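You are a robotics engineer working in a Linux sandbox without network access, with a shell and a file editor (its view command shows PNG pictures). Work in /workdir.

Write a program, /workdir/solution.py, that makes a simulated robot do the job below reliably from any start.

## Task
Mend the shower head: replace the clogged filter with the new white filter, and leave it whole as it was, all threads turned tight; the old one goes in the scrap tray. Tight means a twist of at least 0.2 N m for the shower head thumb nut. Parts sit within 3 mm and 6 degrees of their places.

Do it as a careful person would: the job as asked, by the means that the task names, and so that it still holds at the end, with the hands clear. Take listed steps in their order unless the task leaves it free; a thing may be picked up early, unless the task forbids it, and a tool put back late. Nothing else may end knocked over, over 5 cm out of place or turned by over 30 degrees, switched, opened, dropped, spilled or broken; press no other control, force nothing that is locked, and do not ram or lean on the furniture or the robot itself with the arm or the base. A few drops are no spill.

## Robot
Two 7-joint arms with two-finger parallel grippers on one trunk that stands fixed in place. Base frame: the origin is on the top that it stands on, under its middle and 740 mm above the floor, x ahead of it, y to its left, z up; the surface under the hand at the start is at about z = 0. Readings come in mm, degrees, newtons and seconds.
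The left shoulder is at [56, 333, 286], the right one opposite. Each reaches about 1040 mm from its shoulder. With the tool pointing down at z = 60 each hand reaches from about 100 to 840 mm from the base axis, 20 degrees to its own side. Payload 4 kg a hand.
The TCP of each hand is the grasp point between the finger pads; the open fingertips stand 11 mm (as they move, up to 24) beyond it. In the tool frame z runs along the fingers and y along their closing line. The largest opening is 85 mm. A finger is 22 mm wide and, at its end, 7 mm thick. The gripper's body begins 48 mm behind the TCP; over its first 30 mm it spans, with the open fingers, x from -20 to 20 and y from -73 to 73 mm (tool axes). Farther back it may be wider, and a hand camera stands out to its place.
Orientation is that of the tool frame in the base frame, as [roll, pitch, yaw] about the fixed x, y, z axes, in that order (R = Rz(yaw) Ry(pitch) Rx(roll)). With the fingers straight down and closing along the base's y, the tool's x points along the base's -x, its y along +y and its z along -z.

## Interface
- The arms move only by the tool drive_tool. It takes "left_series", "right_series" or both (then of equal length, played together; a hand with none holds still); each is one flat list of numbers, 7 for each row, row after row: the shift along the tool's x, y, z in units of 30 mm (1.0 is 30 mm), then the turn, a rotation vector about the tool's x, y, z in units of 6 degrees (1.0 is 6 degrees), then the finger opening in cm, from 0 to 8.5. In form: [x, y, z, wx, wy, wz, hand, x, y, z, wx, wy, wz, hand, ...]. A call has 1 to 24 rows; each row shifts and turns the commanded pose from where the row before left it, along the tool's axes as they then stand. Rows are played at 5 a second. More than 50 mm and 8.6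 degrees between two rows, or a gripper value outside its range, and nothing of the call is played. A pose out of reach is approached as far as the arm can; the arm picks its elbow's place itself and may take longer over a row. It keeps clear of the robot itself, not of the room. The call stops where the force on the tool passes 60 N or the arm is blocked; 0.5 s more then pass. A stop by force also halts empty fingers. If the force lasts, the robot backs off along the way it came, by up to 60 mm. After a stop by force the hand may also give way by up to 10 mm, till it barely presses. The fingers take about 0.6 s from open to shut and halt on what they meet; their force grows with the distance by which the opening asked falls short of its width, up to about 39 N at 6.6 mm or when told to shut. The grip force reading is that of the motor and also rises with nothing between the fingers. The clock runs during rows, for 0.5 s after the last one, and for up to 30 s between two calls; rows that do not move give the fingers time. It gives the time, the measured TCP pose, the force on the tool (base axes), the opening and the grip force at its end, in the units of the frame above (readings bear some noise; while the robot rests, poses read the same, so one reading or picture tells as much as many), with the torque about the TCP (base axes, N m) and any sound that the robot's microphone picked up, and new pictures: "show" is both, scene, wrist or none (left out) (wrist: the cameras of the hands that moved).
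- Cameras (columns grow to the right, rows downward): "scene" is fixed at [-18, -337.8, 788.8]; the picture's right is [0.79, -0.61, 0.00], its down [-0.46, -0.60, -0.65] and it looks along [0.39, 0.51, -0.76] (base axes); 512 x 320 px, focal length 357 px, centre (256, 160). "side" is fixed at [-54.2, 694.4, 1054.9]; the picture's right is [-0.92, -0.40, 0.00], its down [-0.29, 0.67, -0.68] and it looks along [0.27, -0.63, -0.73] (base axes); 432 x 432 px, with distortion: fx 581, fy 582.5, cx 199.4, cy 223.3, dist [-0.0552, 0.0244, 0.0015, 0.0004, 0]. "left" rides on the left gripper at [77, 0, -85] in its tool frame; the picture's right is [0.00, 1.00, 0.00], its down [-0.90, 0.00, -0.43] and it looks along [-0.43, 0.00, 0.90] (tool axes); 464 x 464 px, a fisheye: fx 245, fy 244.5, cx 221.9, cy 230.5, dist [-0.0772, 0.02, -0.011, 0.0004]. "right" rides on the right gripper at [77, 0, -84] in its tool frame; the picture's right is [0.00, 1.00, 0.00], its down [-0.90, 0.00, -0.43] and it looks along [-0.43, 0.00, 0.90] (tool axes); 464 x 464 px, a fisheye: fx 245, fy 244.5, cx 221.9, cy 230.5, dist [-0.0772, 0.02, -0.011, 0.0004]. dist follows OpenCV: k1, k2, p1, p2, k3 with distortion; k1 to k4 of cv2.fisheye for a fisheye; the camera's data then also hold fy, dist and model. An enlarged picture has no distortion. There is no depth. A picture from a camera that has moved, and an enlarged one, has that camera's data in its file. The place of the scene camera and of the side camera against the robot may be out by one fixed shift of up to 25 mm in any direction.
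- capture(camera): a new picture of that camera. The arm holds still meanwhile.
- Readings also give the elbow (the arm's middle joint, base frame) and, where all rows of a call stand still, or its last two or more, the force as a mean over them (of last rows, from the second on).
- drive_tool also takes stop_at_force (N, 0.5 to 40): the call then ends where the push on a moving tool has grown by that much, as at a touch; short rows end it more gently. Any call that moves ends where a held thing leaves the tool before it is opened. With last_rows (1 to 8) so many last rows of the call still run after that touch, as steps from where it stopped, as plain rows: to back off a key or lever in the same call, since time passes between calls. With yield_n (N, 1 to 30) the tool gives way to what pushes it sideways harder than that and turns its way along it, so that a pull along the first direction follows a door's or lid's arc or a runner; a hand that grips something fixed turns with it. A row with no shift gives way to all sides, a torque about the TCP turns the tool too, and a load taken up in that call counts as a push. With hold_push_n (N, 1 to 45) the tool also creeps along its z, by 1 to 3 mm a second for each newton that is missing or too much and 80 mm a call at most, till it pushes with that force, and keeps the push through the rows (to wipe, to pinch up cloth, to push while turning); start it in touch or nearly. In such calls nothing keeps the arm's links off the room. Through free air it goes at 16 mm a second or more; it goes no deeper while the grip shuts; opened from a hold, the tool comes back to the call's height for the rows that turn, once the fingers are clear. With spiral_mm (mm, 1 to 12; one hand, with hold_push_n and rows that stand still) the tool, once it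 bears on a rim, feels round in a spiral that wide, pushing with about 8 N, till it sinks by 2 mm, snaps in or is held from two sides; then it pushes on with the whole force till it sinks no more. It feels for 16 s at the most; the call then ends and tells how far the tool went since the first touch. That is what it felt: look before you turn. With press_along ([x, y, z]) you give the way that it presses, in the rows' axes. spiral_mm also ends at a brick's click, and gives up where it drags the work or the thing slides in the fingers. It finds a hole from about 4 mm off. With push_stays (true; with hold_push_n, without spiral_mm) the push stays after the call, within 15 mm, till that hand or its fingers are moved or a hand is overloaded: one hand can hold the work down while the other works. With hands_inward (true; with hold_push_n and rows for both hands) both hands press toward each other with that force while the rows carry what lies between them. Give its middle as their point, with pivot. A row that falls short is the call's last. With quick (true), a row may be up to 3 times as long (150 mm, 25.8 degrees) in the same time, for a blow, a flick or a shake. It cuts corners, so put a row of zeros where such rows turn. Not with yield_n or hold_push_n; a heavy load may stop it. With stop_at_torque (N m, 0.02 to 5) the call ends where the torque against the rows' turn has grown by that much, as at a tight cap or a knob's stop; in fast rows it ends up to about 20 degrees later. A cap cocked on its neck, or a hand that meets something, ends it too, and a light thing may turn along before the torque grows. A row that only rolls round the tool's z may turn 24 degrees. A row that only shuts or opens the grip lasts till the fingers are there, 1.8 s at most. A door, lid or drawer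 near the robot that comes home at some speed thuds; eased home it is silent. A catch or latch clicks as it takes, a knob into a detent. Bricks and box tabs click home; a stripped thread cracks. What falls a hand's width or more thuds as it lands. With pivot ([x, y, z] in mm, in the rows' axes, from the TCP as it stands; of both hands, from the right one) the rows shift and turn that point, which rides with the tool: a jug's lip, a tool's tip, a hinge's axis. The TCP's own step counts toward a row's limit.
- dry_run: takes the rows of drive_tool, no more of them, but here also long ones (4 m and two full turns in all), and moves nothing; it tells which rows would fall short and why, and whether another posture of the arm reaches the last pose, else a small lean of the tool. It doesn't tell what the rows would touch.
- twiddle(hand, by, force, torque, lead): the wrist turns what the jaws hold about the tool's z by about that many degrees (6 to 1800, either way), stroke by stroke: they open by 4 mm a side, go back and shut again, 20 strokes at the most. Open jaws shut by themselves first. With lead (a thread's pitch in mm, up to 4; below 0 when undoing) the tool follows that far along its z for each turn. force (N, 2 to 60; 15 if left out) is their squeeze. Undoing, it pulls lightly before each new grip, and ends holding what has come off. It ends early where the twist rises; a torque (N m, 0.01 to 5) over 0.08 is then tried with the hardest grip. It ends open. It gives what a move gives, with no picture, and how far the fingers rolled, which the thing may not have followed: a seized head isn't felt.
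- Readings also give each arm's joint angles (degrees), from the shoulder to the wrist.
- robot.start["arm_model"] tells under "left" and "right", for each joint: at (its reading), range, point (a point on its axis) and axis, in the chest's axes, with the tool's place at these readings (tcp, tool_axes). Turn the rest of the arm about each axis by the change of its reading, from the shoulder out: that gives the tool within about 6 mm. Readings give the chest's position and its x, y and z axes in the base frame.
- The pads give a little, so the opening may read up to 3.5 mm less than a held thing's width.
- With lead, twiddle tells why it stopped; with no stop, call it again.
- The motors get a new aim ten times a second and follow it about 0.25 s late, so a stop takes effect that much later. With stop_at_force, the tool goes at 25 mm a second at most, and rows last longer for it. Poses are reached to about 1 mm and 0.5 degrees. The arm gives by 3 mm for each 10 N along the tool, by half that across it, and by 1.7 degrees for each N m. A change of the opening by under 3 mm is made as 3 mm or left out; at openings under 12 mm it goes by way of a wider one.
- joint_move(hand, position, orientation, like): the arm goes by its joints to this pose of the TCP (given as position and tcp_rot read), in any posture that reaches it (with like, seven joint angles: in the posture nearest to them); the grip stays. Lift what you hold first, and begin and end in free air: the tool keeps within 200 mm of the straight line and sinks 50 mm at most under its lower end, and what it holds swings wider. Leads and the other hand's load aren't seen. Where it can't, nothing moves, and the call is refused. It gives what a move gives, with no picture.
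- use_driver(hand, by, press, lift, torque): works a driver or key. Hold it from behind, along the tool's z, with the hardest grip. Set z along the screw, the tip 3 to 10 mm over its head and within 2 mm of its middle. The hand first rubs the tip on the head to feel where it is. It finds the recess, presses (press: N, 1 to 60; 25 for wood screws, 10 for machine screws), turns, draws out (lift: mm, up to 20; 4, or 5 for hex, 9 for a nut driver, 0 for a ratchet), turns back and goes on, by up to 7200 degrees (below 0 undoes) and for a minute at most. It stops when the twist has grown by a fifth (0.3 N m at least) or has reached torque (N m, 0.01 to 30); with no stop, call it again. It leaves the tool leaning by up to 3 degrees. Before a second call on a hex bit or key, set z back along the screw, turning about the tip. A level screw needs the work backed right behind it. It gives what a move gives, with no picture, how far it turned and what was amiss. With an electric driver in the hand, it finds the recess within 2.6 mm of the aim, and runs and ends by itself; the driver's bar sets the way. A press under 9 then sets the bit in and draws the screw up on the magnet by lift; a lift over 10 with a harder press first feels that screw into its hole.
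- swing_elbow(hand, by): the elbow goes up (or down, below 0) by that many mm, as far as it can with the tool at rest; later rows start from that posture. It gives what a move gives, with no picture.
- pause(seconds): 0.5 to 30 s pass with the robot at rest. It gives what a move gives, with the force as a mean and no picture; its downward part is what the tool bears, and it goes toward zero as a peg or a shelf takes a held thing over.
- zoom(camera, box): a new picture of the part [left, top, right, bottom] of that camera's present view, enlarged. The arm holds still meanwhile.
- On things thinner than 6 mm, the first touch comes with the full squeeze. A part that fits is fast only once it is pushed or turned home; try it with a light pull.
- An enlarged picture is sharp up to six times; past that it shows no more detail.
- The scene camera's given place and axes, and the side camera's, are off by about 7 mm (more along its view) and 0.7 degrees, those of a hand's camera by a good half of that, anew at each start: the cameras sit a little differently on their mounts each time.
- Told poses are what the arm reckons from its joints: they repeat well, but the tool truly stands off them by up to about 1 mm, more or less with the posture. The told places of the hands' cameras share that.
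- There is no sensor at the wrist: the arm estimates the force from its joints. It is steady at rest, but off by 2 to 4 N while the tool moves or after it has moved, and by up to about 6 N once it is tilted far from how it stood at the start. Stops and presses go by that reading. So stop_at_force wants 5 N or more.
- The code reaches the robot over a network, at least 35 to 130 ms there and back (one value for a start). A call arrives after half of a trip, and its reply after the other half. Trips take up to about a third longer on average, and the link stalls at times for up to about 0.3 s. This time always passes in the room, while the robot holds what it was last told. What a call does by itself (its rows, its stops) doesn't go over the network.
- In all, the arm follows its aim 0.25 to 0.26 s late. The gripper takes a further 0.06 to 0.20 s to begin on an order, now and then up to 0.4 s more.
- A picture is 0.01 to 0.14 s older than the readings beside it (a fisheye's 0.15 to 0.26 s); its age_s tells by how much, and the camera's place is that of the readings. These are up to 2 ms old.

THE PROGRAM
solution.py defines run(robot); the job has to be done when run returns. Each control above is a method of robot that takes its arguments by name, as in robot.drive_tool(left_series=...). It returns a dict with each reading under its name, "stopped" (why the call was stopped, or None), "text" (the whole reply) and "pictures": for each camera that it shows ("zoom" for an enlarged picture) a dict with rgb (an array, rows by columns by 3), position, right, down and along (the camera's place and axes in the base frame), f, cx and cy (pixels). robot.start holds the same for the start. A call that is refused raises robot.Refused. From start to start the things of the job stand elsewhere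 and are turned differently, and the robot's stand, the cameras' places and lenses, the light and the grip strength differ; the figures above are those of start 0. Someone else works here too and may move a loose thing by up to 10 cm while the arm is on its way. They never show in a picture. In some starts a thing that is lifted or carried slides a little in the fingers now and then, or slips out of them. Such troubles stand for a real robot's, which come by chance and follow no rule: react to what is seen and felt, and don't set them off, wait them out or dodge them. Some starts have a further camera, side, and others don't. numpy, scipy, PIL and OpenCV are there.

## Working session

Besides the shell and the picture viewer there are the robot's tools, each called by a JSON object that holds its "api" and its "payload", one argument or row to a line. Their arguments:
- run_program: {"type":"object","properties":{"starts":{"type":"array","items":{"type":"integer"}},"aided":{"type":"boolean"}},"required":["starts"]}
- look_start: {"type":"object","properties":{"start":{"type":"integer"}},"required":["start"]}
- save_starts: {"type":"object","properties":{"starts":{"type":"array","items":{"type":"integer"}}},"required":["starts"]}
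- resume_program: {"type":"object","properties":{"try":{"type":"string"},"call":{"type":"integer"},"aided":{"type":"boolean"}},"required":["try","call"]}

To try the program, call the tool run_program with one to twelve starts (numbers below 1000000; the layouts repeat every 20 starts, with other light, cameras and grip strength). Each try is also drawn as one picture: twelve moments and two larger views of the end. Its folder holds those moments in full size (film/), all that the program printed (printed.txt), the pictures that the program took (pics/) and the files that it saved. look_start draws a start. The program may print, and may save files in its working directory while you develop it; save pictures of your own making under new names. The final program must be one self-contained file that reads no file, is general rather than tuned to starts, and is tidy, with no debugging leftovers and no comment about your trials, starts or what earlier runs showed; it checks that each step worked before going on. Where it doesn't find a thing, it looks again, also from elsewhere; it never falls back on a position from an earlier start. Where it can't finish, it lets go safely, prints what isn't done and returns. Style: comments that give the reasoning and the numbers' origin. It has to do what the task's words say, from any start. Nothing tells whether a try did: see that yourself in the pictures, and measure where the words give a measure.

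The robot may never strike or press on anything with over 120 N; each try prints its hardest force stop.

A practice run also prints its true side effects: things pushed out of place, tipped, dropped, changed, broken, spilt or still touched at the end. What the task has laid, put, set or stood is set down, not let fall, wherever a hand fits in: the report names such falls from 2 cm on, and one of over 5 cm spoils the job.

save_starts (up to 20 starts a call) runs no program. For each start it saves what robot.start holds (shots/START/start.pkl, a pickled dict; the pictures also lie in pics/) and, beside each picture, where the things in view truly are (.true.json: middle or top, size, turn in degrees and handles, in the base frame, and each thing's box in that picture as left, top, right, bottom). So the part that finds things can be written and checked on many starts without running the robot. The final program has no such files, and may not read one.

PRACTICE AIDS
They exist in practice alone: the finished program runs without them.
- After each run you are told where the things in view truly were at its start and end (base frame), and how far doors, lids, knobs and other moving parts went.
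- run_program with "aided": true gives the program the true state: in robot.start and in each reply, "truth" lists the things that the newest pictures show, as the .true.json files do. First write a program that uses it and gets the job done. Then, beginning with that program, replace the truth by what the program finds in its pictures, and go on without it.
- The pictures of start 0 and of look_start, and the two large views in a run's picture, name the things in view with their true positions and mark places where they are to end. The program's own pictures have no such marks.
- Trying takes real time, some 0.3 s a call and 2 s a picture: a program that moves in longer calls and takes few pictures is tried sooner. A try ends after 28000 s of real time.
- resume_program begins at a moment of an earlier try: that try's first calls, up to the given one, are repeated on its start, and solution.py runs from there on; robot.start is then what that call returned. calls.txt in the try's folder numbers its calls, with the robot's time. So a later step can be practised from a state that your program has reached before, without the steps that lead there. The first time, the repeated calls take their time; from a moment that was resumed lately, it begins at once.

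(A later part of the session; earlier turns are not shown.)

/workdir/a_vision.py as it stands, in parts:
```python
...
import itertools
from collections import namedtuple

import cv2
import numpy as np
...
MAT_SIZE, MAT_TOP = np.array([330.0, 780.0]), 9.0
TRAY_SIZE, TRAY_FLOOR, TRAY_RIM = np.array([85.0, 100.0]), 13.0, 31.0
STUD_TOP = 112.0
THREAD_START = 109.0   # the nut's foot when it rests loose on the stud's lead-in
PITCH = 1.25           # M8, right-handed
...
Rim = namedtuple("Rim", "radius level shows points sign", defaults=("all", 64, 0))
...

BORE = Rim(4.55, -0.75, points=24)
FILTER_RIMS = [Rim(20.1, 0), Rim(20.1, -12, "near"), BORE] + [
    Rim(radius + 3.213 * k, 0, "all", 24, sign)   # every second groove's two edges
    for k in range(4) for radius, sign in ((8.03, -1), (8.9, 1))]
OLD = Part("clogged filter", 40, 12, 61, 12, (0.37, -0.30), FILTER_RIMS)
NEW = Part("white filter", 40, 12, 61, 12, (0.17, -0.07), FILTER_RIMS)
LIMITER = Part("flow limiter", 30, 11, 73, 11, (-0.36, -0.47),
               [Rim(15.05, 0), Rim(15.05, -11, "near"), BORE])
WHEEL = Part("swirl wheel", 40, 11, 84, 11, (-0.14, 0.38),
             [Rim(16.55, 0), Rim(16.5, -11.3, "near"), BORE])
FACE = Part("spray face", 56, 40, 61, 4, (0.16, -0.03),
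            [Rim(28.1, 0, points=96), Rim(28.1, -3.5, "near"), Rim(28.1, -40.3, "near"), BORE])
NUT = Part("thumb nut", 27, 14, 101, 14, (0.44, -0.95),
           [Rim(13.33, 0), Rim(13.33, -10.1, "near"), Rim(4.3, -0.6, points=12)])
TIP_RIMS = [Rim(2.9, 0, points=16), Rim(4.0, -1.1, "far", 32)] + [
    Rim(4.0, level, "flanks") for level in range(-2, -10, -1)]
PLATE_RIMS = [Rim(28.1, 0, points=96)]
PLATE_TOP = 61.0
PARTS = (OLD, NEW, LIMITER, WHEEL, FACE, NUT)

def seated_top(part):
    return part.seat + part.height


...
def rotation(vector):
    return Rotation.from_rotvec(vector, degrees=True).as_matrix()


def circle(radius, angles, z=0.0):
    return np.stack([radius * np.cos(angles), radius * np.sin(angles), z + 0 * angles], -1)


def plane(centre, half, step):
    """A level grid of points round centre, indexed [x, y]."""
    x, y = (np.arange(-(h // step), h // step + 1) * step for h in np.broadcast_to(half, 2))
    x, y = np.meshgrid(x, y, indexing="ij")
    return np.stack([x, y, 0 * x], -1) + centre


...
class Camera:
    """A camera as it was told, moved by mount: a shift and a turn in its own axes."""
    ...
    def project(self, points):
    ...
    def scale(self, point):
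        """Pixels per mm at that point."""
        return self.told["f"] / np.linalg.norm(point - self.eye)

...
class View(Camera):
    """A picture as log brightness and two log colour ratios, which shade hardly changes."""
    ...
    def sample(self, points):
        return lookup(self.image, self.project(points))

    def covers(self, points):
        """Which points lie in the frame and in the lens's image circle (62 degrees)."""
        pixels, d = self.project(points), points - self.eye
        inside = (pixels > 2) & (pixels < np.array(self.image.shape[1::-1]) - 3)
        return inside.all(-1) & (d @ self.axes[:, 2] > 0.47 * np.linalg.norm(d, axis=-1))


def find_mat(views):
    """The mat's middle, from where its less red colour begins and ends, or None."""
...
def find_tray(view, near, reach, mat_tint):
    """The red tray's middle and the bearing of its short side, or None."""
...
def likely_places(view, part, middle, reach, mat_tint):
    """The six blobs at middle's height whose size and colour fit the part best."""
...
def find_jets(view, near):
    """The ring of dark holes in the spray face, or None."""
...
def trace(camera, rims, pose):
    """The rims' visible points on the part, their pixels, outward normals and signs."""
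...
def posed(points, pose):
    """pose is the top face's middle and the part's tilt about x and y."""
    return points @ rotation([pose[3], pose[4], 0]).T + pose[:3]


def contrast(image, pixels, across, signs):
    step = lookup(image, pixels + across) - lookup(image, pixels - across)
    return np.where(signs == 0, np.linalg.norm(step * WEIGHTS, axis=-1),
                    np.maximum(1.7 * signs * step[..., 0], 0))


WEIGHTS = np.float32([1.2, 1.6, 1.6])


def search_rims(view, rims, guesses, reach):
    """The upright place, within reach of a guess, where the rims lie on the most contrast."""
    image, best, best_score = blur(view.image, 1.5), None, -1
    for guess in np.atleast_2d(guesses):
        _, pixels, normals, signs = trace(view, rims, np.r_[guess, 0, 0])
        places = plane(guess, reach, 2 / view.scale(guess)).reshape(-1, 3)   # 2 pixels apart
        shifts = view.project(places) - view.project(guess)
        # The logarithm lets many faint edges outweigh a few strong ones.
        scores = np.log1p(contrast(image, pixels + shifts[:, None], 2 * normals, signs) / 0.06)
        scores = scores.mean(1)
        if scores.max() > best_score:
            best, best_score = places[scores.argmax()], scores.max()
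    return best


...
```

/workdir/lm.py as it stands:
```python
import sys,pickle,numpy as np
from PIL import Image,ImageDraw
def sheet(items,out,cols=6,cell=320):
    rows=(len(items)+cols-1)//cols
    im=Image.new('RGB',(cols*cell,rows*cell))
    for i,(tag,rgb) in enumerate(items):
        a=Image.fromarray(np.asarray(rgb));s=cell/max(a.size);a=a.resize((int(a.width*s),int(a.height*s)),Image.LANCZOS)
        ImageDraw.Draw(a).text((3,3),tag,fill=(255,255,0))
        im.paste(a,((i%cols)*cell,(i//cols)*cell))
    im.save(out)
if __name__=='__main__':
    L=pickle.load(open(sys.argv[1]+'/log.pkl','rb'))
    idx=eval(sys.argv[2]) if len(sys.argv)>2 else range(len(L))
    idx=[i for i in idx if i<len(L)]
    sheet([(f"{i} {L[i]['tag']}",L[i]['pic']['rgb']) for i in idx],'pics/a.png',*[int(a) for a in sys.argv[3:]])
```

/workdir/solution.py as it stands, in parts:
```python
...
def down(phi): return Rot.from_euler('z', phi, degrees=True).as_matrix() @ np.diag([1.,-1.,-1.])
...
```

```bash
cd /workdir && python3 - <<'EOF'
s=open('a_vision.py').read()
s=s.replace('''BORE = Rim(4.55, -0.75, points=24)
FILTER_RIMS = [Rim(20.1, 0), Rim(20.1, -12, "near"), BORE] + [
    Rim(radius + 3.213 * k, 0, "all", 24, sign)   # every second groove's two edges
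    for k in range(4) for radius, sign in ((8.03, -1), (8.9, 1))]''','''BORE = Rim(4.55, -0.75, points=24)
FILTER_RIMS = (Rim(20.1, 0), Rim(20.1, -12, "near"), BORE) + tuple(
    Rim(radius + 3.213 * k, 0, "all", 24, sign)   # every second groove's two edges
    for k in range(4) for radius, sign in ((8.03, -1), (8.9, 1)))''')
s=s.replace('[Rim(15.05, 0), Rim(15.05, -11, "near"), BORE])','(Rim(15.05, 0), Rim(15.05, -11, "near"), BORE))')
s=s.replace('[Rim(16.55, 0), Rim(16.5, -11.3, "near"), BORE])','(Rim(16.55, 0), Rim(16.5, -11.3, "near"), BORE))')
s=s.replace('[Rim(28.1, 0, points=96), Rim(28.1, -3.5, "near"), Rim(28.1, -40.3, "near"), BORE])','(Rim(28.1, 0, points=96), Rim(28.1, -3.5, "near"), Rim(28.1, -40.3, "near"), BORE))')
s=s.replace('[Rim(13.33, 0), Rim(13.33, -10.1, "near"), Rim(4.3, -0.6, points=12)])','(Rim(13.33, 0), Rim(13.33, -10.1, "near"), Rim(4.3, -0.6, points=12)))')
s=s.replace('''TIP_RIMS = [Rim(2.9, 0, points=16), Rim(4.0, -1.1, "far", 32)] + [
    Rim(4.0, level, "flanks") for level in range(-2, -10, -1)]
PLATE_RIMS = [Rim(28.1, 0, points=96)]
PLATE_TOP = 61.0
''','''TIP_RIMS = (Rim(2.95, 0, points=16), Rim(3.9, -1.25, "far", 32)) + tuple(
    Rim(3.9, level, "flanks") for level in range(-2, -10, -1))
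PLATE_RIMS = (Rim(28.1, 0, points=96),)
''')
s=s.replace('STUD_TOP = 112.0\n','HOLDER_TOP, PLATE_TOP, STUD_TOP = 26.0, 61.0, 112.0   # the plate is the body\'s upper face\n')
s=s.replace('''    return np.where(signs == 0, np.linalg.norm(step * WEIGHTS, axis=-1),
                    np.maximum(1.7 * signs * step[..., 0], 0))


WEIGHTS = np.float32([1.2, 1.6, 1.6])
''','''    weights = np.float32([1.2, 1.6, 1.6])   # colour counts more, as shadows have little of it
    return np.where(signs == 0, np.linalg.norm(step * weights, axis=-1),
                    np.maximum(1.7 * signs * step[..., 0], 0))
''')
s=s.replace('''    for guess in np.atleast_2d(guesses):
        _, pixels, normals, signs = trace(view, rims, np.r_[guess, 0, 0])
        places = plane(guess, reach, 2 / view.scale(guess)).reshape(-1, 3)   # 2 pixels apart
''','''    # Within a tile of 10 mm the outline only shifts, so it is traced once a tile.
    for guess in np.reshape([plane(guess, reach, 10) for guess in np.atleast_2d(guesses)], (-1, 3)):
        _, pixels, normals, signs = trace(view, rims, np.r_[guess, 0, 0])
        places = plane(guess, min(reach, 5), 2 / view.scale(guess)).reshape(-1, 3)
''')
s=s.replace("from collections import namedtuple\n","from collections import namedtuple\nfrom functools import partial\n")
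open('a_vision.py','w').write(s)
EOF
cat > b_hand.py <<'EOF'


# ---------------------------------------------------------------------- motion
class Mishap(Exception):
    """A step went wrong; another attempt may mend it."""


def upright(yaw):
    """The tool's axes with the fingers down; at yaw 0 the camera is on the far side."""
    return rotation([0, 0, yaw]) @ np.diag([1.0, -1.0, -1.0])


def fingertips(opening):
    """How far the tips stand beyond the TCP: 11 mm when open, 24 when shut, on an arc."""
    return np.sqrt(57.5 ** 2 - (opening / 2 - 5.5) ** 2) - 33


class Hand:
    """One arm. It keeps the commanded pose (aim), since each row is a step from there."""

    def __init__(self, robot, side):
        self.robot, self.side, self.opening = robot, side, 85.0
        self.read(robot.start, anew=True)
        self.first = robot.start["pictures"][side], self.at, self.axes

    def read(self, reply, anew=False):
        angles = reply[self.side + "_tcp_rot"]
        self.at = np.array(reply[self.side + "_position"], float)
        self.axes = Rotation.from_euler("xyz", angles, degrees=True).as_matrix()
        self.width = reply[self.side + "_width"]
        self.twist = reply[self.side + "_moment"][2]
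        if anew:
            self.aim, self.aim_axes, self.yaw = self.at, self.axes, angles[2]

    def camera(self, mount):
        """The hand's camera where it is now."""
        picture, at, axes = self.first
        turn = self.axes @ axes.T
        told = {name: turn @ picture[name] for name in ("right", "down", "along")}
        told["position"] = self.at + turn @ (picture["position"] - at)
        return Camera({**picture, **told}, mount)

    def rows(self, goal, axes, count):
        turn = Rotation.from_matrix(self.aim_axes.T @ axes).as_rotvec(degrees=True) / count
        rows = []
        for point in np.linspace(self.aim, goal, count + 1)[1:].round(1):   # as the robot rounds
            shift = self.aim_axes.T @ (point - self.aim)
            rows.append([*shift / 30, *turn / 6, self.opening / 10])
            self.aim, self.aim_axes = point, self.aim_axes @ rotation(turn)
        return rows

    def line(self, goal, step=30, yaw=None):
        """Rows straight to goal, which also set the tool upright."""
        turn = 0 if yaw is None else yaw - self.yaw
        self.yaw += turn
        count = int(max(np.linalg.norm(goal - self.aim) / step, abs(turn) / 7)) + 1
        return self.rows(goal, upright(self.yaw), count)

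    def roll(self, yaw, rise=0.0, step=24):
        """Rows about the tool's own axis, in strides short enough to know the way round."""
        count, rows = int(np.ceil(abs(yaw - self.yaw) / step - 1e-6)), []
        turn = rotation([0, 0, (self.yaw - yaw) / max(count, 1)])
        for goal in np.linspace(self.aim, self.aim + [0, 0, rise], count + 1)[1:]:
            rows += self.rows(goal, self.aim_axes @ turn, 1)
        self.yaw = yaw
        return rows

    def fingers(self, opening):
        self.opening = min(opening, 85.0)
        return self.wait()

    def wait(self, count=1):
        return [[0, 0, 0, 0, 0, 0, self.opening / 10]] * count

    def play(self, rows, **guard):
        """Returns why the rows were cut short, or None."""
        for first in range(0, len(rows), 24):
            series = [float(number) for row in rows[first:first + 24] for number in row]
            reply = self.robot.drive_tool(**{self.side + "_series": series}, **guard)
            self.read(reply, anew=bool(reply["stopped"]))
            if reply["stopped"]:
                return reply["stopped"]
        return None

    def do(self, rows, **guard):
        """Play rows that nothing should stop; a last still row lets the picture catch up."""
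        stopped = self.play(rows + self.wait(), **guard)
        if stopped:
            raise Mishap(stopped)

    def move(self, goal, step=30, **guard):
        self.do(self.line(goal, step), **guard)
        if np.linalg.norm(self.at - self.aim) > 5:
            self.aim = self.at
            raise Mishap("the hand did not get there")

    def settle(self, goal):
        """Take out the millimetre by which the arm misses its aim."""
        for _ in range(3):
            if np.linalg.norm((goal - self.at)[:2]) < 0.35 and abs(goal[2] - self.at[2]) < 0.7:
                break
            self.move(self.aim + goal - self.at)

    def press(self, z, step=2.0, give=1.6):
        """Go down to z, or till the hand lags its aim by give.

        The arm yields 1 mm to about 3 N, so the lag feels a touch far better than the
        force estimate does, and the step bounds the force.
        """
        while self.at[2] > z + 0.4 and self.at[2] - self.aim[2] < give:
            self.do(self.line(self.aim - [0, 0, min(step, self.at[2] - z + 0.3)]))
EOF
cat > c_job.py <<'EOF'


# ------------------------------------------------------------------------- job
TRAVEL = 170.0   # at this height of the TCP the tallest held part clears the head by 13 mm
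SURVEY = 330.0   # from here the hand camera sees the whole mat
SHOULDER = np.array([56.0, 333.0])   # the left one; the right one is opposite
NUT_YAWS = (-150.0, 90.0)   # the wrist's free range over the head
STROKE = PITCH * 240 / 360  # the nut's way in one such stroke
# The open gripper as boxes in the tool's axes: x from, x to, half of y (beyond the
# jaws, for the first two) and the underside's height over the TCP.
FINGER_BOXES = ((-11, 11, 12, -24), (-20, 20, 28, 0))
BODY_BOXES = ((-38, 38, 75, 48), (0, 105, 30, 60))   # the body and the camera


def grasp_height(part, foot):
    """The TCP's height with the tips 2 mm over the part's foot, or 18 mm down a tall one."""
    return foot + max(2, part.height - 18) + fingertips(part.width)


class Job:
    def __init__(self, robot):
        self.robot, self.hand = robot, Hand(robot, "left")
        self.mount = np.zeros(6)
        self.mat = self.mat_tint = self.head = self.tray = None
        self.places = {}   # the middle of each part's top face where it was last at rest
        self.held = None   # the part in the fingers
        self.hold = None   # the middle of its top face from the TCP, in the tool's axes

    def steps(self):
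        yield "find the head, the tray and the white filter", self.prepare
        for part in (NUT, FACE, WHEEL, LIMITER):
            yield f"take off the {part.name}", partial(self.bring, part, self.park)
        yield "lay the clogged filter in the scrap tray", partial(self.bring, OLD, self.scrap)
        for part in (NEW, LIMITER, WHEEL, FACE):
            yield f"put on the {part.name}", partial(self.bring, part, self.stack)
        yield "screw the thumb nut tight", partial(self.bring, NUT, self.fasten)
        yield "check the head and the tray", self.review

    # ---- looking

    def capture(self, side="left"):
        mount = self.mount if side == "left" else np.zeros(6)
        return View(self.robot.capture(camera=side)["pictures"][side], mount)

    def look(self, points, radius):
        """An enlarged picture of everything within radius of these points."""
        camera = self.hand.camera(self.mount)
        ring = circle(radius, np.arange(12) * np.pi / 6)
        pixels = camera.project(np.atleast_2d(points)[:, None] + ring).reshape(-1, 2)
        size = camera.told["rgb"].shape[0]
        side = int(min(np.ptp(pixels, axis=0).max() + 2, size))
        left, top = np.clip((pixels.min(0) + pixels.max(0) - side) / 2, 0, size - side)
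        box = [int(left), int(top), int(left) + side, int(top) + side]
        return View(self.robot.zoom(camera="left", box=box)["pictures"]["zoom"], self.mount)

    def see(self, part, tops, reach):
        """The part's pose if its top face is within reach of one of these places, else None."""
        tops = np.atleast_2d(tops)
        view = self.look(np.r_[tops, tops - [0, 0, part.height]], part.width / 2 + reach + 4)
        pose, support = fit_rims(view, part.rims, search_rims(view, part.rims, tops, reach))
        # A true fit finds over 0.6 of its edges even with the stud and fingers in the way.
        return pose if support > 0.55 and has_colour(view, part, pose, self.mat_tint) else None

    def along_stud(self, lowest, highest):
        return [np.r_[self.head, z] for z in np.arange(lowest, highest + 1, 2)]

    def on_stud(self, top):
        return np.linalg.norm(top[:2] - self.head) < 5 and top[2] > PLATE_TOP

    def surveys(self):
        """Wide pictures from several sides, so that nothing stays hidden behind the head."""
        for x, y in ((-30, -60), (-30, -260), (-30, 160), (70, 0)):
            self.travel(self.mat[:2] + [x, y], z=SURVEY)
            yield self.capture()

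    def guesses(self, part):
        """Where to look for a part, the likeliest first, and how far round."""
        on_stud = self.along_stud(seated_top(part), STUD_TOP + part.mouth), 3
        last = self.places.get(part)
        if last is not None:
            yield on_stud if self.on_stud(last) else ([last], 15)
        for view in self.surveys():
            middle = self.mat + [0, 0, part.height]
            for top in likely_places(view, part, middle, MAT_SIZE / 2 + 20, self.mat_tint)[:3]:
                yield [top], 15
            yield on_stud

    def locate(self, part):
        """Find the part and end with the hand over it; returns the middle of its top face."""
        for tops, reach in self.guesses(part):
            self.travel(tops[0][:2])
            pose = self.see(part, tops, reach)
            if pose is not None:
                self.places[part] = pose[:3]
                return pose[:3]
        raise Mishap(f"the {part.name} is not to be seen")

    def locate_tray(self):
        """Look afresh, since it is loose: from near its last place first, then from above."""
        def views():
            if self.tray is not None:
                self.travel(self.tray[0] - [45, 0])   # so that the fingers hide none of it
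                yield self.capture()
            yield from self.surveys()

        for view in views():
            tray = find_tray(view, self.mat, MAT_SIZE / 2 + 100, self.mat_tint)
            if tray is not None:
                self.tray = tray
                return
        raise Mishap("the scrap tray is not to be seen")

    def prepare(self):
        right = Hand(self.robot, "right")
        views = [View(self.robot.start["pictures"][side], self.mount) for side in ("left", "right")]
        for _ in range(3):
            self.mat = find_mat(views)
            if self.mat is not None:
                break
            for hand in (self.hand, right):
                hand.move(hand.aim + [0, 0, 60])
            views = [self.capture(side) for side in ("left", "right")]
        else:
            raise Mishap("the work mat is not to be seen")

        # The right hand swings about its shoulder to beyond the mat's end, out of the way.
        aside = np.array([450, self.mat[1] - 500, 350])
        old, new = (complex(*(point[:2] - SHOULDER * [1, -1])) for point in (right.aim, aside))
        right.do(right.line(aside, yaw=right.yaw + np.angle(new / old, deg=True)))
        # With the camera on the far side the left wrist can turn both ways over the head.
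        above = [float(self.mat[0] - 30), float(self.mat[1] - 60), SURVEY]
        self.hand.read(self.robot.joint_move(hand="left", position=above,
                                             orientation=[180, 0, 0]), anew=True)
        self.find_head()
        self.places = {part: np.r_[self.head, seated_top(part)] for part in PARTS if part is not NEW}
        self.locate_tray()
        self.locate(NEW)   # nothing comes apart before the new filter is known to be there

    def find_head(self):
        """Find the brass nut amid the ring of jets, and calibrate the camera on that ring."""
        for view in self.surveys():
            points = plane(self.mat, MAT_SIZE / 2 - 20, 10)
            self.mat_tint = np.median(view.sample(points)[view.covers(points)], 0)[1:]
            level = np.r_[self.mat[:2], seated_top(FACE)]
            for near in likely_places(view, NUT, level, MAT_SIZE / 2, self.mat_tint)[:3]:
                jets = find_jets(self.look(near, 50), near)
                if jets is not None and self.calibrate_on(jets):
                    return
        raise Mishap("the shower head is not to be seen")

    def calibrate_on(self, first):
        # Turning the wrist parts the camera's shift from the head's place; changing the
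        # height parts its tilt from its shift.
        sightings, centre = [first], first.centre
        for x, z, yaw in ((-35, 210, 0), (0, 160, 90), (0, 160, -150), (0, 160, -60), (0, 145, 0)):
            self.travel(centre[:2] + [x, 0], yaw, z)
            jets = find_jets(self.look(centre, 42), centre)
            if jets is not None:
                sightings.append(jets)
                centre = np.mean([jets.centre for jets in sightings[1:]], 0)
        if len(sightings) < 5:
            return False
        mount, head, error = calibrate(sightings)
        if error < 0.6:   # the arm's own poses scatter by about 0.3 mm
            self.mount, self.head = mount, head
        return error < 0.6

    # ---- getting about

    def travel(self, xy, yaw=0.0, z=TRAVEL):
        """Up, round, across and down."""
        hand = self.hand
        level = max(z, TRAVEL)
        rows = hand.line(np.r_[hand.aim[:2], level], 25) if hand.aim[2] < level - 1 else []
        rows += hand.roll(yaw) + hand.line(np.r_[xy, level])
        hand.do(rows)
        if z < level or np.linalg.norm(hand.at - hand.aim) > 5:
            hand.move(np.r_[xy, z])

    def obstacles(self, but):
        """All that stands about, as upright cylinders: x, y, radius and top."""
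        rows = [(*self.head, 30, seated_top(NUT)), (*self.head, 50, HOLDER_TOP)]
        rows += [(*top[:2], part.width / 2, top[2])
                 for part, top in self.places.items() if part is not but]
        middle, bearing = self.tray
        grid = plane([0, 0, 0], 1, 0.1)
        rim = grid[abs(grid).max(-1) > 0.85][:, :2] * TRAY_SIZE / 1.8
        rows += [(*xy, 0, TRAY_RIM) for xy in rim @ rotation([0, 0, bearing])[:2, :2].T + middle]
        # The leaflet leans back by 36 degrees from just behind the mat's far edge.
        rows += [(self.mat[0] + MAT_SIZE[0] / 2 + 0.7 * z, self.mat[1] + y, 0, z)
                 for z in (15, 40, 70, 100, 130) for y in range(-240, 241, 15)]
        return np.array(rows)

    def clearance(self, obstacles, part, foot, yaw):
        """The least gap to the obstacles when the open hand is round the part at foot."""
        x, y = ((obstacles[:, :2] - foot[:2]) @ rotation([0, 0, yaw])[:2, :2]).T
        jaw, z = part.width / 2 + 9, grasp_height(part, foot[2])
        boxes = [(a, b, jaw + half, under) for a, b, half, under in FINGER_BOXES] + list(BODY_BOXES)
        gap = np.inf
        for a, b, half, under in boxes:
            gaps = np.hypot(x - np.clip(x, a, b), np.maximum(abs(y) - half, 0)) - obstacles[:, 2]
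            gap = min(gap, gaps[obstacles[:, 3] > z + under - 5].min(initial=np.inf))
        return gap

    def free_spot(self, part):
        """The spot on the mat nearest to the head that leaves room for the hand."""
        obstacles = self.obstacles(part)
        spots = plane(self.mat, MAT_SIZE / 2 - 50, 10).reshape(-1, 3)
        # The half of the mat without the tray comes first.
        side = np.sign(self.head[1] - self.tray[0][1])
        cost = np.linalg.norm(spots[:, :2] - self.head - [40, 100 * side], axis=1)
        for spot in spots[np.argsort(cost)]:
            room = np.linalg.norm(obstacles[:, :2] - spot[:2], axis=1) - obstacles[:, 2]
            # Low down, the arm cannot fold to less than about 270 mm from its shoulder.
            if (room.min() > 65 and np.linalg.norm(spot[:2] - SHOULDER) > 340
                    and self.clearance(obstacles, part, spot, 0) > 20):
                return spot
        raise Mishap("there is no room on the mat")

    # ---- taking and leaving

    def bring(self, part, deliver):
        """Fetch the part and deliver it; after a mishap, free the hand and begin again."""
        for attempts_left in reversed(range(6)):
            try:
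                self.fetch(part)
                return deliver()
            except Mishap as mishap:
                if not attempts_left:
                    raise
                print(f"Trying the {part.name} again: {mishap}")
                self.let_go()

    def holding(self):
        # The jaws are told 8 mm less than the part's width; the pads give by 3.5 at most.
        return self.held is not None and abs(self.hand.width - self.held.width) < 4.5

    def held_top(self):
        return self.hand.at + self.hand.axes @ self.hold

    def level_for(self, top):
        """The TCP's height at which the held part's top face is at that height."""
        return top + self.hold[2]

    def inspect(self):
        """See how the part sits in the fingers now, for it may have slid."""
        if not self.holding():
            raise Mishap("it is not in the fingers")
        pose = self.see(self.held, self.held_top() + np.outer(range(-6, 5, 2), [0, 0, 1]), 5)
        if pose is None:
            raise Mishap("it has shifted in the fingers")
        self.hold = self.hand.axes.T @ (pose[:3] - self.hand.at)
        return pose

    def fetch(self, part):
        hand = self.hand
        top = self.locate(part)
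        foot = top - [0, 0, part.height]
        if self.on_stud(top):
            yaw, foot[2] = 0, part.seat if foot[2] < part.seat + 2 else foot[2]
        else:
            # Turns of 30 degrees keep the wheel's vanes and the nut's flats as they were.
            obstacles, foot[2] = self.obstacles(part), max(foot[2], MAT_TOP)
            yaw = max(range(-120, 91, 30), key=lambda yaw: min(
                self.clearance(obstacles, part, foot, yaw), 15) - abs(yaw) / 100)
        grasp = np.r_[foot[:2], grasp_height(part, foot[2])]
        hand.do(hand.fingers(part.width + 18) + hand.roll(yaw)
                + hand.line(grasp + [0, 0, max(30, part.height)]))
        hand.move(grasp, 5, stop_at_force=20)
        hand.settle(grasp)
        self.shut_on(part, foot[2])
        if self.on_stud(top):
            self.draw_off(foot[2])
        else:
            hand.move(hand.aim + [0, 0, 15], 8)
        self.inspect()

    def shut_on(self, part, foot):
        hand = self.hand
        hand.do(hand.fingers(part.width - 9))
        self.held, self.hold = part, np.array([0, 0, hand.at[2] - foot - part.height])
        if not self.holding():
            raise Mishap("the fingers did not close on it")

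    def draw_off(self, foot):
        """Bring the gripped part up clear of the stud."""
        if self.held is NUT:
            self.unscrew(foot)
        elif self.held in (OLD, NEW):
            self.twist_off()
        clear = self.level_for(STUD_TOP + 8 + self.held.height)
        self.hand.move(np.r_[self.hand.aim[:2], clear], 8)

    def twist_off(self):
        """The filter grips the stud harder than the loose body weighs, so a straight pull
        would lift the body out of its holder. Twisting turns that friction sideways."""
        hand = self.hand
        hand.do(hand.roll(-45, step=12))
        for _ in range(16):
            view = self.look(self.along_stud(PLATE_TOP, PLATE_TOP + 14), 34)
            plate = search_rims(view, PLATE_RIMS, self.along_stud(PLATE_TOP, PLATE_TOP + 14), 1.5)
            lifted = fit_rims(view, PLATE_RIMS, plate)[0][2] > PLATE_TOP + 4
            if not lifted and self.held_top()[2] - self.held.height > STUD_TOP - 5:
                return
            # A lifted body sinks back under twisting alone; its socket is 17 mm deep.
            rise = 0 if lifted else 4
            hand.do(hand.roll(45, rise, 12) + hand.roll(-45, rise, 12))
        hand.press(self.level_for(seated_top(self.held)), step=4)
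        raise Mishap("it does not come off the stud")

    def release(self):
        hand = self.hand
        if self.holding():
            self.places[self.held] = self.held_top()
        opening = self.held.width + 12 if self.held else hand.opening
        self.held = None
        hand.do(hand.fingers(opening))
        hand.move(np.r_[hand.aim[:2], max(hand.aim[2], TRAVEL)], 20)

    def set_down(self, spot, yaw=0.0):
        """Lower the held part till it bears on the surface at spot, and let it go there."""
        hand, height = self.hand, self.held.height
        self.travel(spot[:2] - (upright(yaw) @ self.hold)[:2], yaw)
        hand.move(np.r_[hand.aim[:2], self.level_for(spot[2] + height + 45)], 25)
        hand.move(np.r_[hand.aim[:2], self.level_for(spot[2] + height + 10)], 5, stop_at_force=20)
        hand.press(self.level_for(spot[2] + height - 2), step=3)
        if not self.holding():
            raise Mishap("it is not in the fingers")
        self.release()

    def park(self):
        part = self.held
        self.set_down(self.free_spot(part))
        self.locate(part)

    def let_go(self):
        """Free the hand: a part on the stud stays there, any other is set down on the mat."""
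        if self.holding():
            top = self.held_top()
            if not (self.on_stud(top) and top[2] - self.held.mouth < STUD_TOP - 1.5):
                try:
                    return self.set_down(self.free_spot(self.held))
                except Mishap:
                    if self.holding():
                        raise
        self.release()

    def in_tray(self):
        self.locate_tray()
        middle, bearing = self.tray
        offset = (self.locate(OLD)[:2] - middle) @ rotation([0, 0, bearing])[:2, :2]
        return np.all(abs(offset) < TRAY_SIZE / 2 - 15)

    def scrap(self):
        self.locate_tray()
        self.inspect()
        middle, bearing = self.tray
        self.set_down(np.r_[middle, TRAY_FLOOR], (bearing + 90) % 180 - 90)   # jaws lengthwise
        if not self.in_tray():
            raise Mishap("it is not in the tray")

    # ---- building up

    def find_tip(self, offset):
        """The stud's tip, seen past the held part; the body has a millimetre of play."""
        self.travel(self.head + offset)
        guess = np.r_[self.head, STUD_TOP]
        view = self.look(guess, 16)
        pose, support = fit_rims(view, TIP_RIMS, search_rims(view, TIP_RIMS, guess, 4), firm=30)
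        return pose[:3] if support > 0.5 else None

    def bring_over(self, tip):
        """Put the mouth of the held part's bore right over the tip, at the present height."""
        pose = self.inspect()
        # A bore of 9.1 mm on a stud of 8 binds at about 5 degrees.
        if np.hypot(*pose[3:]) > 3.5:
            raise Mishap("it sits askew in the fingers")
        mouth = posed(np.array([0, 0, -self.held.mouth]), pose)
        self.hand.settle(self.hand.at + np.r_[(tip - mouth)[:2], 0])

    def enter(self):
        """Lead the held part's bore onto the stud."""
        hand, part = self.hand, self.held
        for offset in ([-35, 0], [-25, 0], [-45, 10], [-35, -10]):
            tip = self.find_tip(offset)
            if tip is None:
                continue
            self.bring_over(tip)
            hand.move(np.r_[hand.aim[:2], self.level_for(STUD_TOP + 6 + part.height)], 8)
            hand.press(self.level_for(STUD_TOP + 5 + part.mouth), step=8)
            self.bring_over(tip)
            hand.press(self.level_for(STUD_TOP - 7 + part.mouth))
            # The nut meets its thread 3 mm down the tip; a miss ends on top of the tip.
            if self.held_top()[2] - part.mouth < STUD_TOP - 1.5:
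                return
        raise Mishap("it does not go onto the stud")

    def seated(self, part):
        top = self.locate(part)
        return self.on_stud(top) and abs(top[2] - seated_top(part)) < 2

    def stack(self):
        hand, part = self.hand, self.held
        self.enter()
        # The filter is a push fit and gets up to 30 N; the others slide.
        hand.press(self.level_for(seated_top(part) - 2), step=5, give=10 if part is NEW else 2)
        hand.move(hand.at + [0, 0, -0.5])   # ease off, or the hand would sink as it opens
        self.release()
        if not self.seated(part):
            raise Mishap("it is not down on its seat")

    # ---- the nut

    def take_nut(self, foot, yaw):
        hand = self.hand
        self.held = None
        hand.do(hand.fingers(NUT.width + 9) + hand.roll(yaw)
                + hand.line(np.r_[self.head, grasp_height(NUT, foot)]))
        self.shut_on(NUT, foot)

    def unscrew(self, foot):
        hand = self.hand
        # One stroke more than the thread's length needs; a free nut just rides on the tip.
        for _ in range(int(np.ceil((THREAD_START + 0.3 - foot) / STROKE)) + 1):
            self.take_nut(foot, NUT_YAWS[0])
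            hand.do(hand.roll(NUT_YAWS[1], STROKE))
            foot = min(foot + STROKE, THREAD_START)
        hand.move(hand.aim + [0, 0, 6], 3)
        face = self.see(FACE, self.along_stud(seated_top(FACE), seated_top(FACE) + 6), 2)
        if face is None or face[2] > seated_top(FACE) + 3:
            hand.move(hand.aim - [0, 0, 7], 3)
            raise Mishap("the head comes up with it")

    def fasten(self):
        hand = self.hand
        self.enter()
        # A little back first, so that the nut lies square in the thread's start.
        hand.do(hand.roll(NUT_YAWS[1]))
        for stroke in range(16):
            # Going down a little faster than the thread keeps about 2 N on the nut.
            hand.play(hand.roll(NUT_YAWS[0], -STROKE - 0.6) + hand.wait(), stop_at_torque=0.35)
            foot = self.inspect()[2] - NUT.height
            if foot < NUT.seat + 1.6:
                return self.tighten()
            if stroke == 5 and foot > THREAD_START - 1.5:
                break
            self.take_nut(foot, NUT_YAWS[1])
        raise Mishap("it does not run down the thread")

    def tighten(self):
        """Twist to 0.35 N m, well over the 0.2 asked for, and prove it.

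        The wrist's torque estimate wanders by 0.2 N m as the arm moves. But when the jaws
        open the arm stays put, so the drop in the reading is what the nut really bore.
        """
        hand = self.hand
        for _ in range(5):
            self.take_nut(NUT.seat + 0.5, 30)
            reply = self.robot.twiddle(hand="left", by=720, torque=0.35, lead=PITCH)
            hand.read(reply, anew=True)
            for _ in range(3):
                self.take_nut(NUT.seat + 0.5, 30)
                hand.do(hand.roll(20, step=4) + hand.wait(2))   # 6 degrees of it are the holder's play
                loaded, self.held = hand.twist, None
                hand.do(hand.fingers(NUT.width + 9) + hand.wait(2))
                if loaded - hand.twist > 0.3:
                    self.release()
                    if not (self.seated(NUT) and self.seated(FACE)):
                        raise Mishap("it is tight before it is home")
                    return
        raise Mishap("it does not get tight")

    def review(self):
        if not self.in_tray():
            self.bring(OLD, self.scrap)
        self.travel(self.head - [0, 60], z=SURVEY)


def run(robot):
    job = Job(robot)
    steps = list(job.steps())
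    for done, (_, step) in enumerate(steps):
        try:
            step()
        except (Mishap, robot.Refused) as trouble:
            print(f"Stopped: {trouble}")
            try:
                job.let_go()
            except (Mishap, robot.Refused) as more:
                print(f"The hand could not be freed: {more}")
            print("Not done: " + "; ".join(name for name, _ in steps[done:]))
            return
    print("Done: the white filter is in, the nut is tight and the clogged filter is in the tray.")
EOF
cat > d_dev.py <<'EOF'


# ======================= DEV ONLY
import pickle, traceback
np.set_printoptions(suppress=True, precision=2, linewidth=220)
DEV = dict(log=[], rep=None, n=0)
def _short(rep, only=None):
    out = []
    for t in rep.get('truth') or []:
        if 'centre' in t and not any(k in t['name'] for k in ('leaflet', 'board')):
            out.append('%s %s z%s tilt%s' % (t['name'].replace('shower head ', ''), t['centre'][:2], t['foot_top_z'], t['tilt']))
    return ' | '.join(out)
class Spy:
    def __init__(s, robot): s._r = robot
    def __getattr__(s, name):
        f = getattr(s._r, name)
        if name not in ('drive_tool', 'zoom', 'capture', 'twiddle', 'joint_move', 'pause', 'swing_elbow'): return f
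        def call(**kw):
            rep = f(**kw); DEV['n'] += 1; DEV['rep'] = rep
            if name in ('zoom', 'capture'):
                pic = dict(list(rep['pictures'].values())[0]); pic['png'] = cv2.imencode('.jpg', pic.pop('rgb')[..., ::-1], [cv2.IMWRITE_JPEG_QUALITY, 97])[1].tobytes()
                job = DEV['job']
                DEV['log'].append(dict(n=DEV['n'], pic=pic, truth=rep.get('truth'), mount=job.mount, tint=job.mat_tint, head=job.head, mat=job.mat, at=job.hand.at, axes=job.hand.axes, tag=[f.name for f in traceback.extract_stack()[-5:-1]], fits=[]))
                s_ = _short(rep)
                if s_ and s_ != DEV.get('last'): print('      truth:', s_)
                DEV['last'] = s_
            else:
                extra = [l for l in rep['text'].split('\n') if l and not l.startswith(('left_', 'right_', 'chest', 'clock'))]
                who = [f.name for f in traceback.extract_stack()[:-1] if f.name not in ('play', 'do', 'move', 'call')][-2:]
                print('  #%d t%.0f %s at %s aim %s yaw %.0f w %.1f g %.0f F %s Mz %.2f %s %s' % (DEV['n'], rep['clock'], '>'.join(who), rep['left_position'], DEV['job'].hand.aim, rep['left_tcp_rot'][2], rep['left_width'], rep['left_grip_force'], rep['left_contact_force'], rep['left_moment'][2], ('STOP ' + rep['stopped']) if rep['stopped'] else '', extra if extra else ''))
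            return rep
        return call
_fit, _cal, _run, _col = fit_rims, calibrate, run, has_colour
def fit_rims(view, rims, top, firm=0.1):
    pose, support = _fit(view, rims, top, firm)
    name = [p.name for p in PARTS if p.rims == rims] or ['tip' if rims == TIP_RIMS else 'plate']
    print('    fit[%d] %s %s sup %.2f' % (len(DEV['log']) - 1, name[-1], pose, support))
    DEV['log'][-1]['fits'].append((name[-1], pose, support))
    return pose, support
def has_colour(view, part, pose, tint):
    ok = _col(view, part, pose, tint)
    if not ok: print('    colour fails', part.name)
    return ok
def calibrate(s):
    r = _cal(s); print('    cal', len(s), [len(j.angles) for j in s], r); return r
_Job = Job
class Job(_Job):
    def __init__(s, robot):
        super().__init__(robot); DEV['job'] = s
    def steps(s):
        for name, step in super().steps():
            def f(name=name, step=step):
                print('=====', name, 'call', DEV['n']); step()
                pickle.dump(DEV['log'], open('log.pkl', 'wb'))
            yield name, f
def run(robot):
    try: _run(Spy(robot))
    finally: pickle.dump(DEV['log'], open('log.pkl', 'wb'))
EOF
cat > mk.sh <<'EOF'
#!/bin/bash
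cd /workdir
cat a_vision.py b_hand.py c_job.py > clean.py
if [ "$1" = clean ]; then cp clean.py solution.py; else cat clean.py d_dev.py > solution.py; fi
python3 -m pyflakes clean.py 2>/dev/null; python3 -c "import solution"; wc -l solution.py; awk 'length>100{print FILENAME": "FNR}' clean.py
EOF
chmod +x mk.sh; ./mk.sh; python3 p4.py | tail -27 | cut -c1-150
```

```text
983 solution.py
clean.py: 215
clean.py: 567
clean.py: 895
006_start7 [-1.73  0.97  3.52  0.68  0.2   0.05] [329.44 160.26] 0.23 [-0.09 -0.04]
('nut', 'cal')         17 mean [-0.47 -0.57 -0.31  0.06 -0.13] max [1.45 1.77 1.08 0.48 0.98] sup 0.84 0.96 col 1.0 t 0.02
('nut', 'unscrew')     4 mean [-1.   -0.94 -0.18  0.84 -0.37] max [1.53 1.22 0.93 1.13 0.8 ] sup 0.8 0.84 col 1.0 t 0.02
('nut', 'nut')         4 mean [-0.53 -1.19 -0.31 -0.    0.1 ] max [0.99 1.75 1.03 0.47 0.31] sup 0.77 0.81 col 1.0 t 0.02
('nut', 'held2')       4 mean [-0.59 -0.12 -0.09  0.53  0.06] max [1.26 0.92 0.55 0.84 0.7 ] sup 0.81 0.86 col 1.0 t 0.02
('nut', 'put')         4 mean [-0.14 -0.18  0.2  -0.03 -0.08] max [0.86 0.98 0.38 0.19 0.39] sup 0.92 0.95 col 1.0 t 0.02
('face', 'over')       4 mean [-0.19 -0.28  0.34 -0.05 -0.46] max [0.73 0.87 0.96 0.31 0.82] sup 0.73 0.77 col 1.0 t 0.02
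('face', 'held')       4 mean [-0.59  0.09  0.   -0.09 -0.06] max [1.32 0.64 0.35 0.54 0.79] sup 0.67 0.74 col 1.0 t 0.02
('face', 'held2')      4 mean [-0.78  0.07 -0.13  0.08 -0.1 ] max [1.71 0.54 0.51 0.51 0.45] sup 0.73 0.74 col 1.0 t 0.02
('face', 'put')        4 mean [-0.25 -0.08  0.23  0.11  0.14] max [1.1  0.74 0.41 0.17 0.66] sup 0.74 0.86 col 1.0 t 0.02
('wheel', 'over')      4 mean [-0.56 -0.16 -0.3  -0.08 -0.48] max [1.2  0.52 0.75 0.38 0.73] sup 0.63 0.71 col 1.0 t 0.02
('wheel', 'held')      4 mean [-0.55 -0.16  0.32 -0.23 -0.48] max [1.52 0.65 0.6  0.88 0.72] sup 0.72 0.8 col 1.0 t 0.02
('wheel', 'held2')     4 mean [-0.57 -0.33  0.48 -0.09 -0.3 ] max [1.35 0.88 0.63 0.72 0.52] sup 0.79 0.86 col 1.0 t 0.02
('wheel', 'put')       4 mean [-0.37 -0.35 -0.15  0.09 -0.12] max [0.91 0.96 0.47 0.12 0.28] sup 0.86 0.89 col 1.0 t 0.02
('limiter', 'over')    5 mean [-0.13 -0.47 -0.32 -0.01 -0.44] max [0.83 1.53 0.48 0.4  0.75] sup 0.77 0.99 col 1.0 t 0.02
('limiter', 'held')    5 mean [-0.72 -0.28  0.18 -0.22 -0.18] max [1.91 0.76 0.69 1.01 0.59] sup 0.82 0.9 col 1.0 t 0.02
('limiter', 'held2')   4 mean [-0.68  0.07  0.58 -0.18 -0.49] max [1.35 1.2  0.83 1.06 0.86] sup 0.82 0.89 col 1.0 t 0.02
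('limiter', 'put')     4 mean [-0.38  0.21 -0.43  0.05 -0.27] max [1.16 0.76 0.79 0.17 0.6 ] sup 0.97 0.99 col 1.0 t 0.02
('clogged', 'over')    4 mean [-0.64 -0.08 -0.38 -0.03 -0.44] max [1.4  0.72 0.75 0.06 0.62] sup 0.83 0.86 col 1.0 t 0.03
('clogged', 'held')    4 mean [-0.64 -0.35  0.51 -0.01 -0.74] max [1.13 0.73 0.86 1.02 0.87] sup 0.81 0.85 col 1.0 t 0.03
('clogged', 'held2')   4 mean [-0.82 -0.36  0.4   0.1  -0.54] max [1.48 1.   0.59 0.14 0.9 ] sup 0.79 0.82 col 1.0 t 0.03
('white', 'over')      4 mean [-0.68 -0.37  0.13 -0.03 -0.37] max [1.37 0.73 0.45 0.1  0.63] sup 0.99 1.0 col 1.0 t 0.03
('limiter', 'held3')   1 mean [ 0.06 -0.5  -0.23 -0.27 -0.22] max [0.06 0.5  0.23 0.27 0.22] sup 0.87 0.87 col 1.0 t 0.02
('limiter', 'held4')   1 mean [-0.57 -0.33 -0.4  -0.14 -0.18] max [0.57 0.33 0.4  0.14 0.18] sup 0.83 0.83 col 1.0 t 0.02
('white', 'held')      3 mean [-0.82 -0.05  0.67  0.12 -0.51] max [1.16 0.75 1.17 0.48 0.63] sup 0.94 0.95 col 1.0 t 0.03
('white', 'held3')     3 mean [-1.26 -0.08  0.29  0.19 -0.52] max [1.89 0.58 0.63 0.45 0.66] sup 0.91 0.94 col 1.0 t 0.03
('white', 'held4')     3 mean [-1.01  0.03  0.62  0.07 -0.52] max [1.23 0.61 1.01 0.28 0.74] sup 0.91 0.95 col 1.0 t 0.03
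```

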